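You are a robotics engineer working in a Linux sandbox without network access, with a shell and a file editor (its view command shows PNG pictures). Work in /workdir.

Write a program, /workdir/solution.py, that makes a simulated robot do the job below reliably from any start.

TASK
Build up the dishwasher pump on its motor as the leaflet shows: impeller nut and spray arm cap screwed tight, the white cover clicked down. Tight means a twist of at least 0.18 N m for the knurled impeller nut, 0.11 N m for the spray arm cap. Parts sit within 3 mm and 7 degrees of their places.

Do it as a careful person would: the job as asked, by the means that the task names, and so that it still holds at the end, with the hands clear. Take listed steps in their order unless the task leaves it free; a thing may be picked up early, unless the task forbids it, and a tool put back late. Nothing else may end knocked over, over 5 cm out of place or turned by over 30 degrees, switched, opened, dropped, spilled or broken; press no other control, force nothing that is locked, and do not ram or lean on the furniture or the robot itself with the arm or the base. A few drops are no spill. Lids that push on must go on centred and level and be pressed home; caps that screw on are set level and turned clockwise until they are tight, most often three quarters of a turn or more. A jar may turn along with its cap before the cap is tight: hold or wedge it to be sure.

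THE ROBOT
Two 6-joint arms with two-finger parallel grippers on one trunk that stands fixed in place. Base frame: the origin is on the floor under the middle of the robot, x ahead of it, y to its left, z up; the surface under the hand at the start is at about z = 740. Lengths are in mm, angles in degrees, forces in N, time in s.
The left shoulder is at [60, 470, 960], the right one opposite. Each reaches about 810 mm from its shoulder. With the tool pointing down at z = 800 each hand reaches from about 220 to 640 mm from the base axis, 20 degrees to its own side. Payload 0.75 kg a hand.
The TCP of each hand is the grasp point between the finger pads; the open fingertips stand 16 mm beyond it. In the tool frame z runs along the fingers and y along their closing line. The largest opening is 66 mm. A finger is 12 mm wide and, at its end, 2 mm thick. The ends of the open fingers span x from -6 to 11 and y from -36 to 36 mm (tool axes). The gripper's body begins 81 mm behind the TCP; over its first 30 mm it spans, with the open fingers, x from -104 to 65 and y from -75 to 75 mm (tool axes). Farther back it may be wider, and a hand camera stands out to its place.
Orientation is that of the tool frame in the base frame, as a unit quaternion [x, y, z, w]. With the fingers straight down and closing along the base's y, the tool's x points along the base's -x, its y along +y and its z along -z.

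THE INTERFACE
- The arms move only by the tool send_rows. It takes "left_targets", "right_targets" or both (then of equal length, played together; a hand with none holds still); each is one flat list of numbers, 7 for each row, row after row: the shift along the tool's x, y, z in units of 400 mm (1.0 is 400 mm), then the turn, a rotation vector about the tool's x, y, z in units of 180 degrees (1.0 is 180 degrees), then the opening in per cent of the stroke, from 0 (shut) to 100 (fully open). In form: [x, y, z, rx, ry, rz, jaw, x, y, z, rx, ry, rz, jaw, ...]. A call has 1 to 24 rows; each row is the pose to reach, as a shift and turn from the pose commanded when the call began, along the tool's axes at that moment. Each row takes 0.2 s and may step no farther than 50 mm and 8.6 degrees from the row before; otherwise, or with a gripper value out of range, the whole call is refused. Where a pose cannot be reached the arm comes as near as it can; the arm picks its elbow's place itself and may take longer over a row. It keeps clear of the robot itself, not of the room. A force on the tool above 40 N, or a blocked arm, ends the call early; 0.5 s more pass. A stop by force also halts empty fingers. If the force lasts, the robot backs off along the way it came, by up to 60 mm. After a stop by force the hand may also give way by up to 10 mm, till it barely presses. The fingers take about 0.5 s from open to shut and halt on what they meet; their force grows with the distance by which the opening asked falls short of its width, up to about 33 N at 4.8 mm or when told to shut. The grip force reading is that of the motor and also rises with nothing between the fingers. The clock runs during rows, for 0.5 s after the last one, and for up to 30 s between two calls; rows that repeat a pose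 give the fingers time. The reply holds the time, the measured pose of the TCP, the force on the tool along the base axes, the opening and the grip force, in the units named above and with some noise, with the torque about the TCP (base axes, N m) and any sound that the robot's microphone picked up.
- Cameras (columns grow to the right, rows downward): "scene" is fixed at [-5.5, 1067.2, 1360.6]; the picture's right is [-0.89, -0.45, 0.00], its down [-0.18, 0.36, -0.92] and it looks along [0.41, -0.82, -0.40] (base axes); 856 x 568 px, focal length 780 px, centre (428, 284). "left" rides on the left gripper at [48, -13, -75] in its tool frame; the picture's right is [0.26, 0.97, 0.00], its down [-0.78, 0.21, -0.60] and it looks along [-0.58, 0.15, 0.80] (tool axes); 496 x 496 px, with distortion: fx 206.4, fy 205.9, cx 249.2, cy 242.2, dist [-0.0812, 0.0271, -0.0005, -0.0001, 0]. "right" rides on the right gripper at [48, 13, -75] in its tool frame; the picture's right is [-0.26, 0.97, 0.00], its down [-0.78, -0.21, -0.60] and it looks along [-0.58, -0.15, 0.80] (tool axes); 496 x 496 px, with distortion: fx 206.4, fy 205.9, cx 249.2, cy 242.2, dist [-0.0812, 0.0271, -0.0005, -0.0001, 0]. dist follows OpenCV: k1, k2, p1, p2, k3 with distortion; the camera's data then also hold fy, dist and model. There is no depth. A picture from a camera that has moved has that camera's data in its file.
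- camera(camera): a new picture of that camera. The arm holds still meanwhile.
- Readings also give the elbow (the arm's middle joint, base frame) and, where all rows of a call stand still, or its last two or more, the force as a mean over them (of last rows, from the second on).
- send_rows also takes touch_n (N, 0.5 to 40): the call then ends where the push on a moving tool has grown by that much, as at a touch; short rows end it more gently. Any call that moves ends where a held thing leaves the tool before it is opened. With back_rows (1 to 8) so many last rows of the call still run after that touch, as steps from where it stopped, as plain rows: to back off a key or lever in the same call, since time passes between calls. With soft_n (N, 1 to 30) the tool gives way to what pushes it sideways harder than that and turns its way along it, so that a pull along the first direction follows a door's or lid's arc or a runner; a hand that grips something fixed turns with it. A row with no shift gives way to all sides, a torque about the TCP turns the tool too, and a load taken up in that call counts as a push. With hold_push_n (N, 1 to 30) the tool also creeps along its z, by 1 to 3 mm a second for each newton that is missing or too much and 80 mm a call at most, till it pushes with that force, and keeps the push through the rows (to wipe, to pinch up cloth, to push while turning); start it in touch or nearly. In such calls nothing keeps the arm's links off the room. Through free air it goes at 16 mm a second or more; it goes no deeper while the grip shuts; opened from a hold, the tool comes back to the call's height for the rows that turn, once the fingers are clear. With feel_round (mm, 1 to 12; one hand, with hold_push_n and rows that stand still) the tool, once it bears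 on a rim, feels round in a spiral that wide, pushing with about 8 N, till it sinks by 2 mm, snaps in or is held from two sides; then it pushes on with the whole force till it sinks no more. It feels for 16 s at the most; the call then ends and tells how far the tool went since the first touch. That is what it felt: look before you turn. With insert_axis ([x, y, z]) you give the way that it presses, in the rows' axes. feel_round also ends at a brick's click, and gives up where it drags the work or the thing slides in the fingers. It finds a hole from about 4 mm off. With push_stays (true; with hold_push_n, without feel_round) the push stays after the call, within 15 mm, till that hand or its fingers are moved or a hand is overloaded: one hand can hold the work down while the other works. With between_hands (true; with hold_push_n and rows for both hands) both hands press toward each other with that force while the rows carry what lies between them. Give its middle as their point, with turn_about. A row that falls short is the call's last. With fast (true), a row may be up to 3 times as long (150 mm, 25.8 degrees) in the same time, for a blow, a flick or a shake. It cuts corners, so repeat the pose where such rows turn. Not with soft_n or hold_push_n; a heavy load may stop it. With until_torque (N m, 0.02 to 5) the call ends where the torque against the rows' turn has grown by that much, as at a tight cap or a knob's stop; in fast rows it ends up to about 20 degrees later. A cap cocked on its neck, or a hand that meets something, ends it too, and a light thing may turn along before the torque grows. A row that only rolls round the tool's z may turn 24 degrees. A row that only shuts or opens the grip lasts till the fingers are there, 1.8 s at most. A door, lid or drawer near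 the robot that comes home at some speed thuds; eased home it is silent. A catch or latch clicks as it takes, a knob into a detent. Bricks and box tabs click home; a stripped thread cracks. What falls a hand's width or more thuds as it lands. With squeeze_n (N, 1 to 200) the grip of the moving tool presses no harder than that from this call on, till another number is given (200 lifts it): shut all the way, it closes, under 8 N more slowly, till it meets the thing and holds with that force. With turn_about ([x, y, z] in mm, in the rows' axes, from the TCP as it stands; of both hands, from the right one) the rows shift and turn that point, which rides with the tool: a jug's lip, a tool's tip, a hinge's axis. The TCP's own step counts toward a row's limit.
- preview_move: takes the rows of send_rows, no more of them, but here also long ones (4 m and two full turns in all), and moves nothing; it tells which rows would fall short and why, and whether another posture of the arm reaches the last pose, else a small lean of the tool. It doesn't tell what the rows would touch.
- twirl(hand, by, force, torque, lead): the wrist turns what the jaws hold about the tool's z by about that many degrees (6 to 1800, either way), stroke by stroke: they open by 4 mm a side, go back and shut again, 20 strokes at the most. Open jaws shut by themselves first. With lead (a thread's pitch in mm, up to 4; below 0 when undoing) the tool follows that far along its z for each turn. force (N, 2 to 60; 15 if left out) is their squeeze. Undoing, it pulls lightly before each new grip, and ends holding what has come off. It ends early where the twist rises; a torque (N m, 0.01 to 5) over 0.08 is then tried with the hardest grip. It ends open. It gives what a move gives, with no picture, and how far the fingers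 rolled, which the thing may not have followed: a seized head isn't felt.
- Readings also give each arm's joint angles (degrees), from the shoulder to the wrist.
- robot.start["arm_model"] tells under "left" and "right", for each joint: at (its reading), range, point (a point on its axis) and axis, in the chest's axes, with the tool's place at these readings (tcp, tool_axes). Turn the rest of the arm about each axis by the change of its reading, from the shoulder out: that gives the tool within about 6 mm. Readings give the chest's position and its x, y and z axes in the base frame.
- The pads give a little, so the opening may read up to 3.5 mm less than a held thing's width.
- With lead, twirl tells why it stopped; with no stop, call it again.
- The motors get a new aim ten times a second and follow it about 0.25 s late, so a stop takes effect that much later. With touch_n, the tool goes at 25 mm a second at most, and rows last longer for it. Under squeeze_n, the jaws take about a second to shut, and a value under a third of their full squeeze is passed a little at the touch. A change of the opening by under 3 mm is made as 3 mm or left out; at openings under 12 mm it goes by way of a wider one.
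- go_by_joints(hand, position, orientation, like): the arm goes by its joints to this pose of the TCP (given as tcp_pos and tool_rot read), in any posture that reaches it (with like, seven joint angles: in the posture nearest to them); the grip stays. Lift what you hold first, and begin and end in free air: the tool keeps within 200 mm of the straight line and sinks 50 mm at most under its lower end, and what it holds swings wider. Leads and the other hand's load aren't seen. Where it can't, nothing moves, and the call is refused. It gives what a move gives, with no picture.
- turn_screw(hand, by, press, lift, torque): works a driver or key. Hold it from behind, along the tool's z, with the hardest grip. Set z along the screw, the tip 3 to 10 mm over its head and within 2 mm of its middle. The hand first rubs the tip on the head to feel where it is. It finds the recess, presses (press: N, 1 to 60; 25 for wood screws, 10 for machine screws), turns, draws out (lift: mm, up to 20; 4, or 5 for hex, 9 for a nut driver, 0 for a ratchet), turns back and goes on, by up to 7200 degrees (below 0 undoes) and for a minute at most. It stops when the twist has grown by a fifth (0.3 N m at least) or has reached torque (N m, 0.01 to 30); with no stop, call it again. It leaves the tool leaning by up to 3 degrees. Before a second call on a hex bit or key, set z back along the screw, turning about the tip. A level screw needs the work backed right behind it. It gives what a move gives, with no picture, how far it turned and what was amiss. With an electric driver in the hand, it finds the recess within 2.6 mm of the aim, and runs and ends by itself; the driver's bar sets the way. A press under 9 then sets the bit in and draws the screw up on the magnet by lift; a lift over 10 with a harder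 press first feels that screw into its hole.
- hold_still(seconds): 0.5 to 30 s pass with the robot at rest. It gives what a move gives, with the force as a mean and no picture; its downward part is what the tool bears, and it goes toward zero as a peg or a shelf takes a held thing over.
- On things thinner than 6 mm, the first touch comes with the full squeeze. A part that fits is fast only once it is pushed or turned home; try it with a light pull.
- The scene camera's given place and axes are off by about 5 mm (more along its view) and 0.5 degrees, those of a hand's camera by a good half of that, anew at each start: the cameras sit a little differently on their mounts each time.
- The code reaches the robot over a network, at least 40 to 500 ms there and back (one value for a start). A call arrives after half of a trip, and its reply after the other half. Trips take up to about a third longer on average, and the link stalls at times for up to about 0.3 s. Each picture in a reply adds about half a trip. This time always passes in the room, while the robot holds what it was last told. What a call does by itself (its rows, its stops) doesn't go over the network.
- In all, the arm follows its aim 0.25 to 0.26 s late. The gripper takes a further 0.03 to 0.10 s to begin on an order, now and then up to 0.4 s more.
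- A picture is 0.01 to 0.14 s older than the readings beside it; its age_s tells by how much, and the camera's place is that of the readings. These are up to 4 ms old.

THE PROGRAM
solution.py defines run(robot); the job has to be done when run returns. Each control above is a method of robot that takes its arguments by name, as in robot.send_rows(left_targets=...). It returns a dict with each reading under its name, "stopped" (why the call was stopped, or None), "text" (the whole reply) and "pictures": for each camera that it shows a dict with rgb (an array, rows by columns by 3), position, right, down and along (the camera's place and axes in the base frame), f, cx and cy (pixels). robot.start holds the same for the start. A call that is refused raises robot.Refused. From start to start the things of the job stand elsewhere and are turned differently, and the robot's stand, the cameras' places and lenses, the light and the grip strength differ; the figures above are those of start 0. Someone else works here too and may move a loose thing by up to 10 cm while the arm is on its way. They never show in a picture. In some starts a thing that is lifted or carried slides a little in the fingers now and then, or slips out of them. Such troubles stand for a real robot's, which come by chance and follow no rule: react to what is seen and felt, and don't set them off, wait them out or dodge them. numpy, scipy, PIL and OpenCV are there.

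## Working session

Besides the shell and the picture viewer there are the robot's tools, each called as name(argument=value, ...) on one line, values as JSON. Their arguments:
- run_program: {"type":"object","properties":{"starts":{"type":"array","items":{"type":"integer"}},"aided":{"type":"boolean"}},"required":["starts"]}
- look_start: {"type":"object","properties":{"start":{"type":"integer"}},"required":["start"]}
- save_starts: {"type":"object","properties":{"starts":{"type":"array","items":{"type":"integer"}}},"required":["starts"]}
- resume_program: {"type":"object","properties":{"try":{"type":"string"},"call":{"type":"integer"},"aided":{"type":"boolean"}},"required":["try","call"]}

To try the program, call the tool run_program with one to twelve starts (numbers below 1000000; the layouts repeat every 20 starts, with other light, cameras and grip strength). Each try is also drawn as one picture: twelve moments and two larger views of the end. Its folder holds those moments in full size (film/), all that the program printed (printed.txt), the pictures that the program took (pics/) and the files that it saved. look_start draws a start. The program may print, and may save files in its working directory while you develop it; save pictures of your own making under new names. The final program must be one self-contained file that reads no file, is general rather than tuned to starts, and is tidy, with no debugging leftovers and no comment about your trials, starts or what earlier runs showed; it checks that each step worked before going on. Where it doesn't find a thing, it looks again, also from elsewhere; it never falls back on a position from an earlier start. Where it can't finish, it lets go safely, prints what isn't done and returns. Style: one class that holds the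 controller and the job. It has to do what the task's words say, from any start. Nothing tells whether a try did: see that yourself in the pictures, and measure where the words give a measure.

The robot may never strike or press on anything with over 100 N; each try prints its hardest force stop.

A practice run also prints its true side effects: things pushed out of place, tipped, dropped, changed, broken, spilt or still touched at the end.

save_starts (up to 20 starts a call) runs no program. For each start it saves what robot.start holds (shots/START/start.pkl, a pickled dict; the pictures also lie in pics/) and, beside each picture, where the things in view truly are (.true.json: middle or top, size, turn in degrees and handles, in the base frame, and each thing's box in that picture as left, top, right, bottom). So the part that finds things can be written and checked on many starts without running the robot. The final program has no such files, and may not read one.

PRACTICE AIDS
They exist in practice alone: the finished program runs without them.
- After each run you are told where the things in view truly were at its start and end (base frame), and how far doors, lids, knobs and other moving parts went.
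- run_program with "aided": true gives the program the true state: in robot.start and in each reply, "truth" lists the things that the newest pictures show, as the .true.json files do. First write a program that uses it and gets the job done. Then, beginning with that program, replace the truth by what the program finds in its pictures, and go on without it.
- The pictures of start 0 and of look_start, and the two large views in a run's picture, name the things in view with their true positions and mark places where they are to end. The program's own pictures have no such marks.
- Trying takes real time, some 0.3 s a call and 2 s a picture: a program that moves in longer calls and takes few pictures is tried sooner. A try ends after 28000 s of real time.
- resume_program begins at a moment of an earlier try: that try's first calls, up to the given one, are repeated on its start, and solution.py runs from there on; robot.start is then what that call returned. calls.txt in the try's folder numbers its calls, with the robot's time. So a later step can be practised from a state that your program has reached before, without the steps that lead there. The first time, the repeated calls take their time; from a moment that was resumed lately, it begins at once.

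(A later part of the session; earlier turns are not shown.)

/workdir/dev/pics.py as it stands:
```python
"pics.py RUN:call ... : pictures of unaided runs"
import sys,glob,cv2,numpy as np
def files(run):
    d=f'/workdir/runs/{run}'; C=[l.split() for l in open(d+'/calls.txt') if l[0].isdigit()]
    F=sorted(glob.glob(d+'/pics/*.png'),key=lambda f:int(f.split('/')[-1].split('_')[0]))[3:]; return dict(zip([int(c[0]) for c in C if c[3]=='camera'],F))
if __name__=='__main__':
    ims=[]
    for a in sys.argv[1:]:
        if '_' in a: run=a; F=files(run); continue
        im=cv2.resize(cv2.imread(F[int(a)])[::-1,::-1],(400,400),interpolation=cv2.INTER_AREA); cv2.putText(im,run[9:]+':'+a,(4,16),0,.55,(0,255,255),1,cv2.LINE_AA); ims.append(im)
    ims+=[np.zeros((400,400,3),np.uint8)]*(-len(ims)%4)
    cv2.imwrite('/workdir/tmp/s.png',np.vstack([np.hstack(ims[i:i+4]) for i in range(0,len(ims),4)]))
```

```bash
cd /workdir/dev; cat seats.py | head -30; grep camera ../runs/081_start198/calls.txt | awk '{print $1}' | tr '\n' ' '
```

```text
"seats.py RUN... : the pictures taken right after each part was let go (unaided runs), one row a run"
import sys,glob,cv2,numpy as np
rows=[]; S=int([a[1:] for a in sys.argv if a[0]=='@'][0]) if any(a[0]=='@' for a in sys.argv) else 122
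for run in [a for a in sys.argv[1:] if a[0]!='@']:
    d=f'/workdir/runs/{run}'; C=[l.split() for l in open(d+'/calls.txt') if l[0].isdigit()]
    ims=[]; F=sorted(glob.glob(d+'/pics/*.png'),key=lambda f:int(f.split('/')[-1].split('_')[0]))[3:]; K=[c[0] for c in C if c[3]=='camera']; assert len(F)==len(K),(len(F),len(K)); F=dict(zip(K,F))
    for p,c in zip(C,C[1:]):
        if c[3]=='camera' and p[3]=='send_rows':
            im=cv2.imread(F[c[0]])[50:260,143:353][::-1,::-1]
            im=cv2.resize(((im/255.)**.7*255).astype(np.uint8),(S,S),interpolation=cv2.INTER_AREA)
            cv2.putText(im,run[9:]+':'+c[0],(2,11),0,.38,(0,255,255),1,cv2.LINE_AA); ims.append(im)
    for i in range(0,len(ims),16): rows.append(np.hstack((ims[i:i+16]+[np.zeros((S,S,3),np.uint8)]*16)[:16]))
cv2.imwrite('/workdir/tmp/s.png',np.vstack(rows))
6 9 13 16 21 24 28 31 37 39 41 46 90 100 105 116 121 123 125 127 129 131 133 135 140 142 151 155 160 168 174 176 178 180 182 184 186 191 193 202 207 212 219 226 228 232 234 236 238 240 249 253 258 266 272 274 276 278 280 282 285 293 297 302 309 323 325 328 331 334 337 341 345 348 351 357 361 363 366 368 371 373 376 380 383 386 392 396 398 401 403 406 408 411 415 418 421 427 436 439 443 446 451 454 458 461 467 469 472 481 483 486 488 491 493 496 500 503 506 512 516 518 521 524 527 529 532 536 539 542 548 552 554 557 559 562 564 567 571 574 577 583 587 589 592 594 597 599 602 606 609 612 618 622 624 627 630 633 635 638 642 645 648 654 
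```

View /workdir/runs/081_start198/film.png

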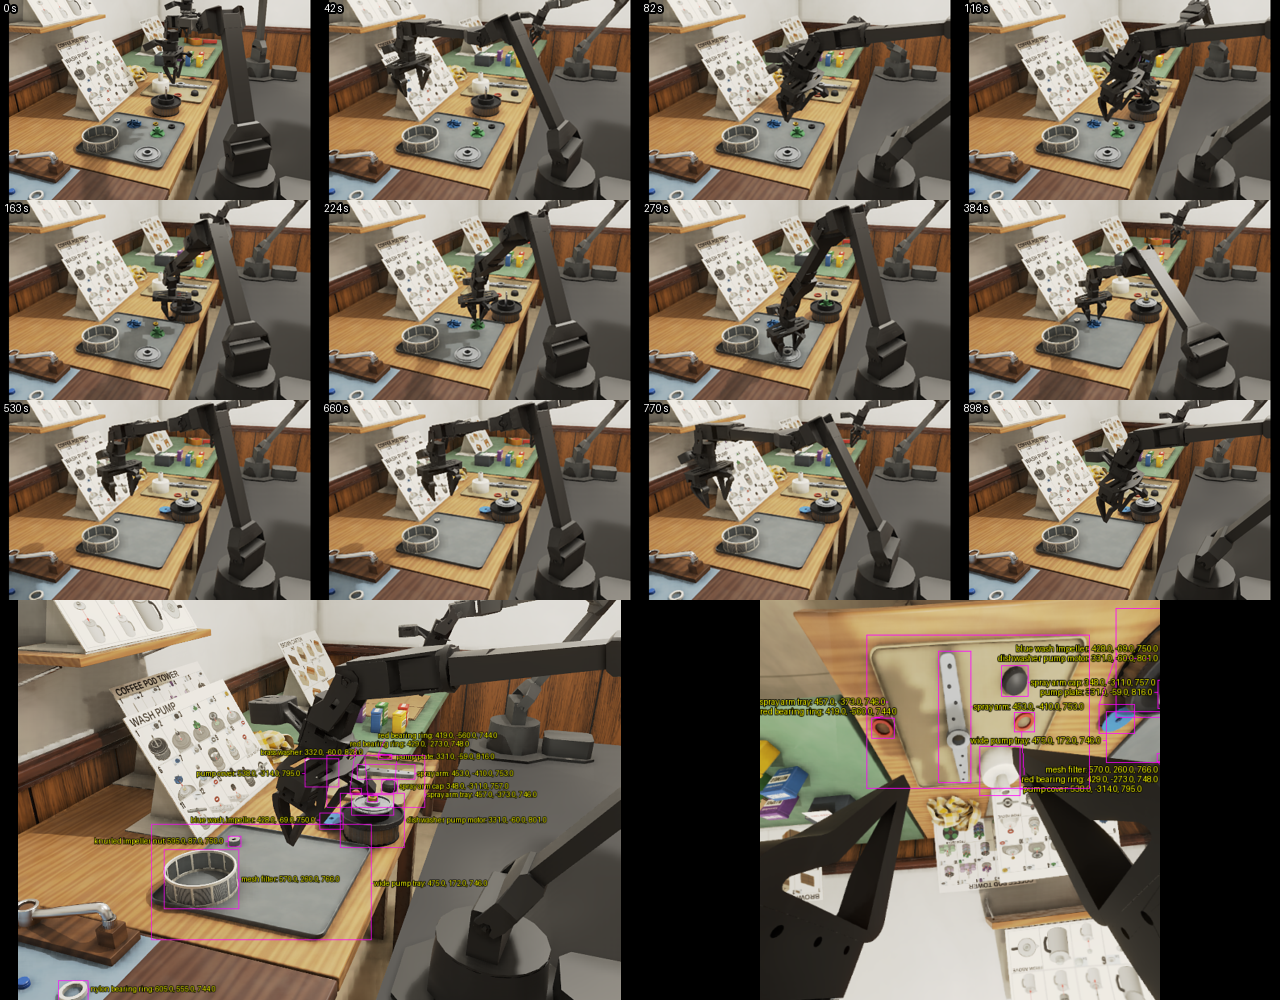

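```bash
cd /workdir/dev; python3 pics.py 081_start198 309 323 325 328 331 334 337 357; cp ../tmp/s.png ../tmp/s198.png; python3 seats.py $(for i in 194 195 196 197 199 200 201 202 203 204 205; do echo 081_start$i; done) @110
```

```text
(no output)
```

View /workdir/tmp/s198.png

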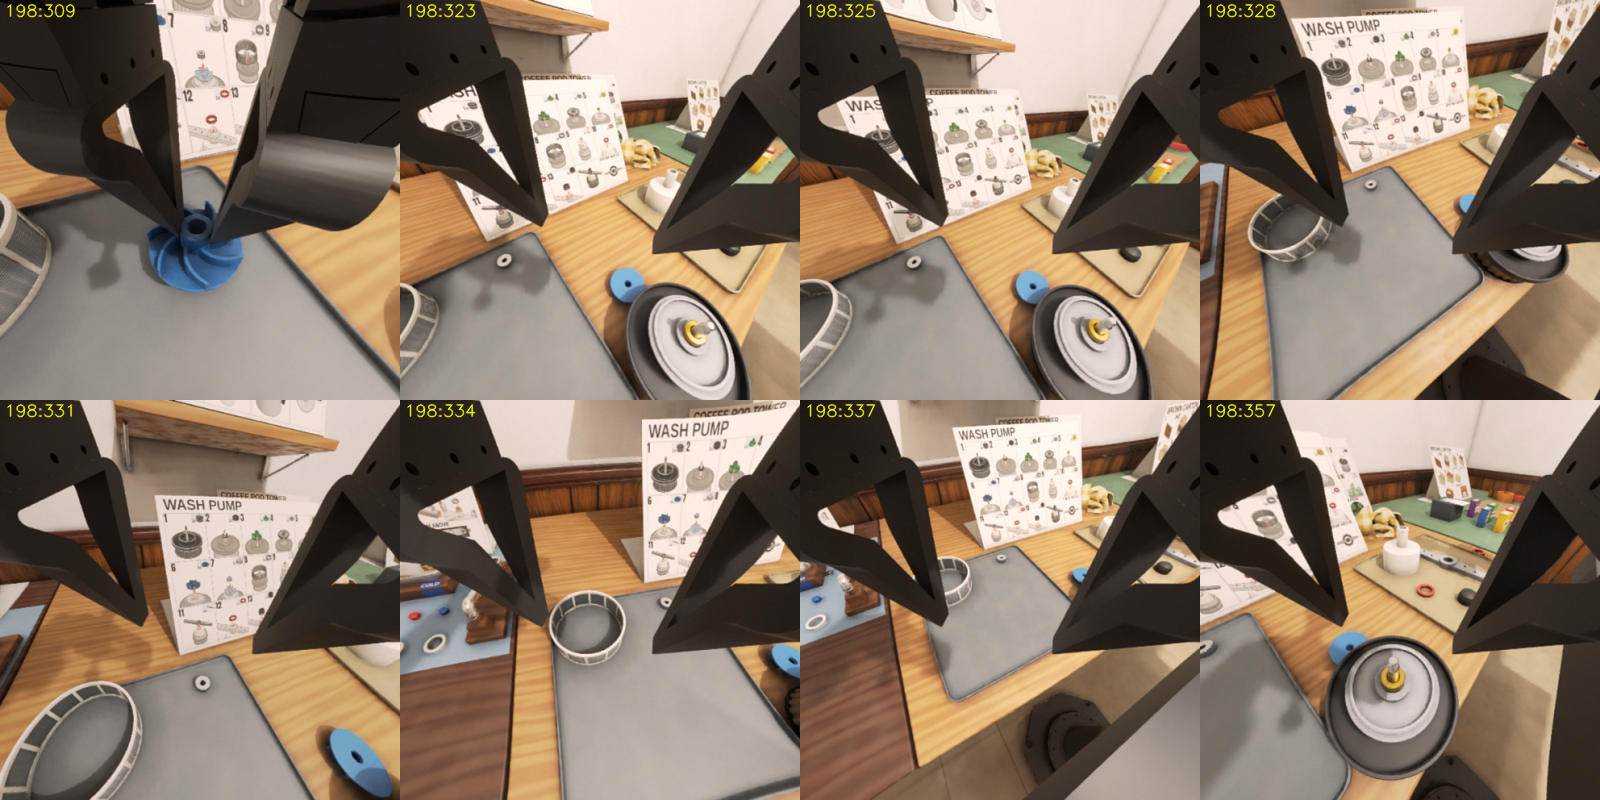

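View /workdir/tmp/s.png

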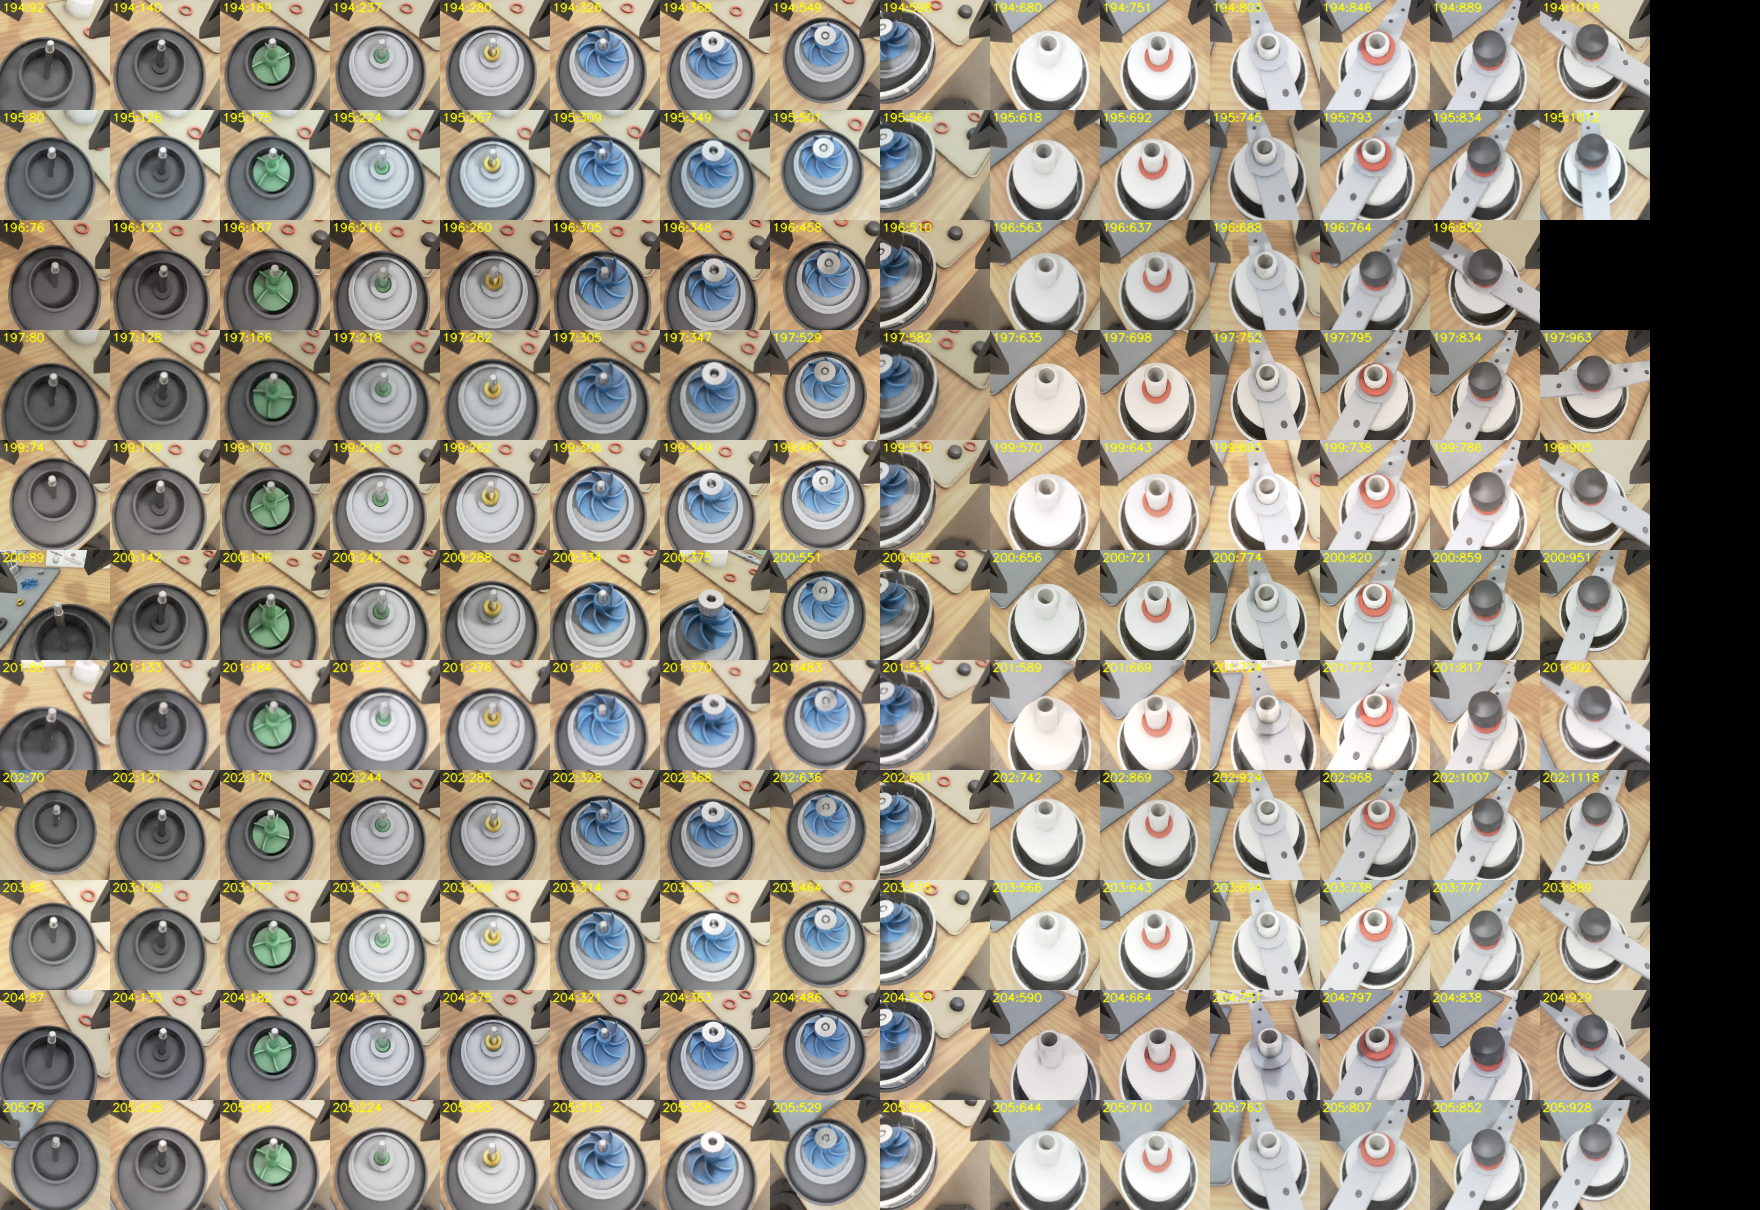

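```bash
cd /workdir; cmp solution.py dev/solution_v5.py && python3 -m py_compile solution.py && echo "final = tested file"; grep -E "^(import|from|class|def run)" solution.py
```

```text
final = tested file
import itertools
import re
from types import SimpleNamespace as Record
import cv2
import numpy as np
from scipy.spatial.transform import Rotation
class Trouble(Exception):
class PumpBuilder:
def run(robot):
```

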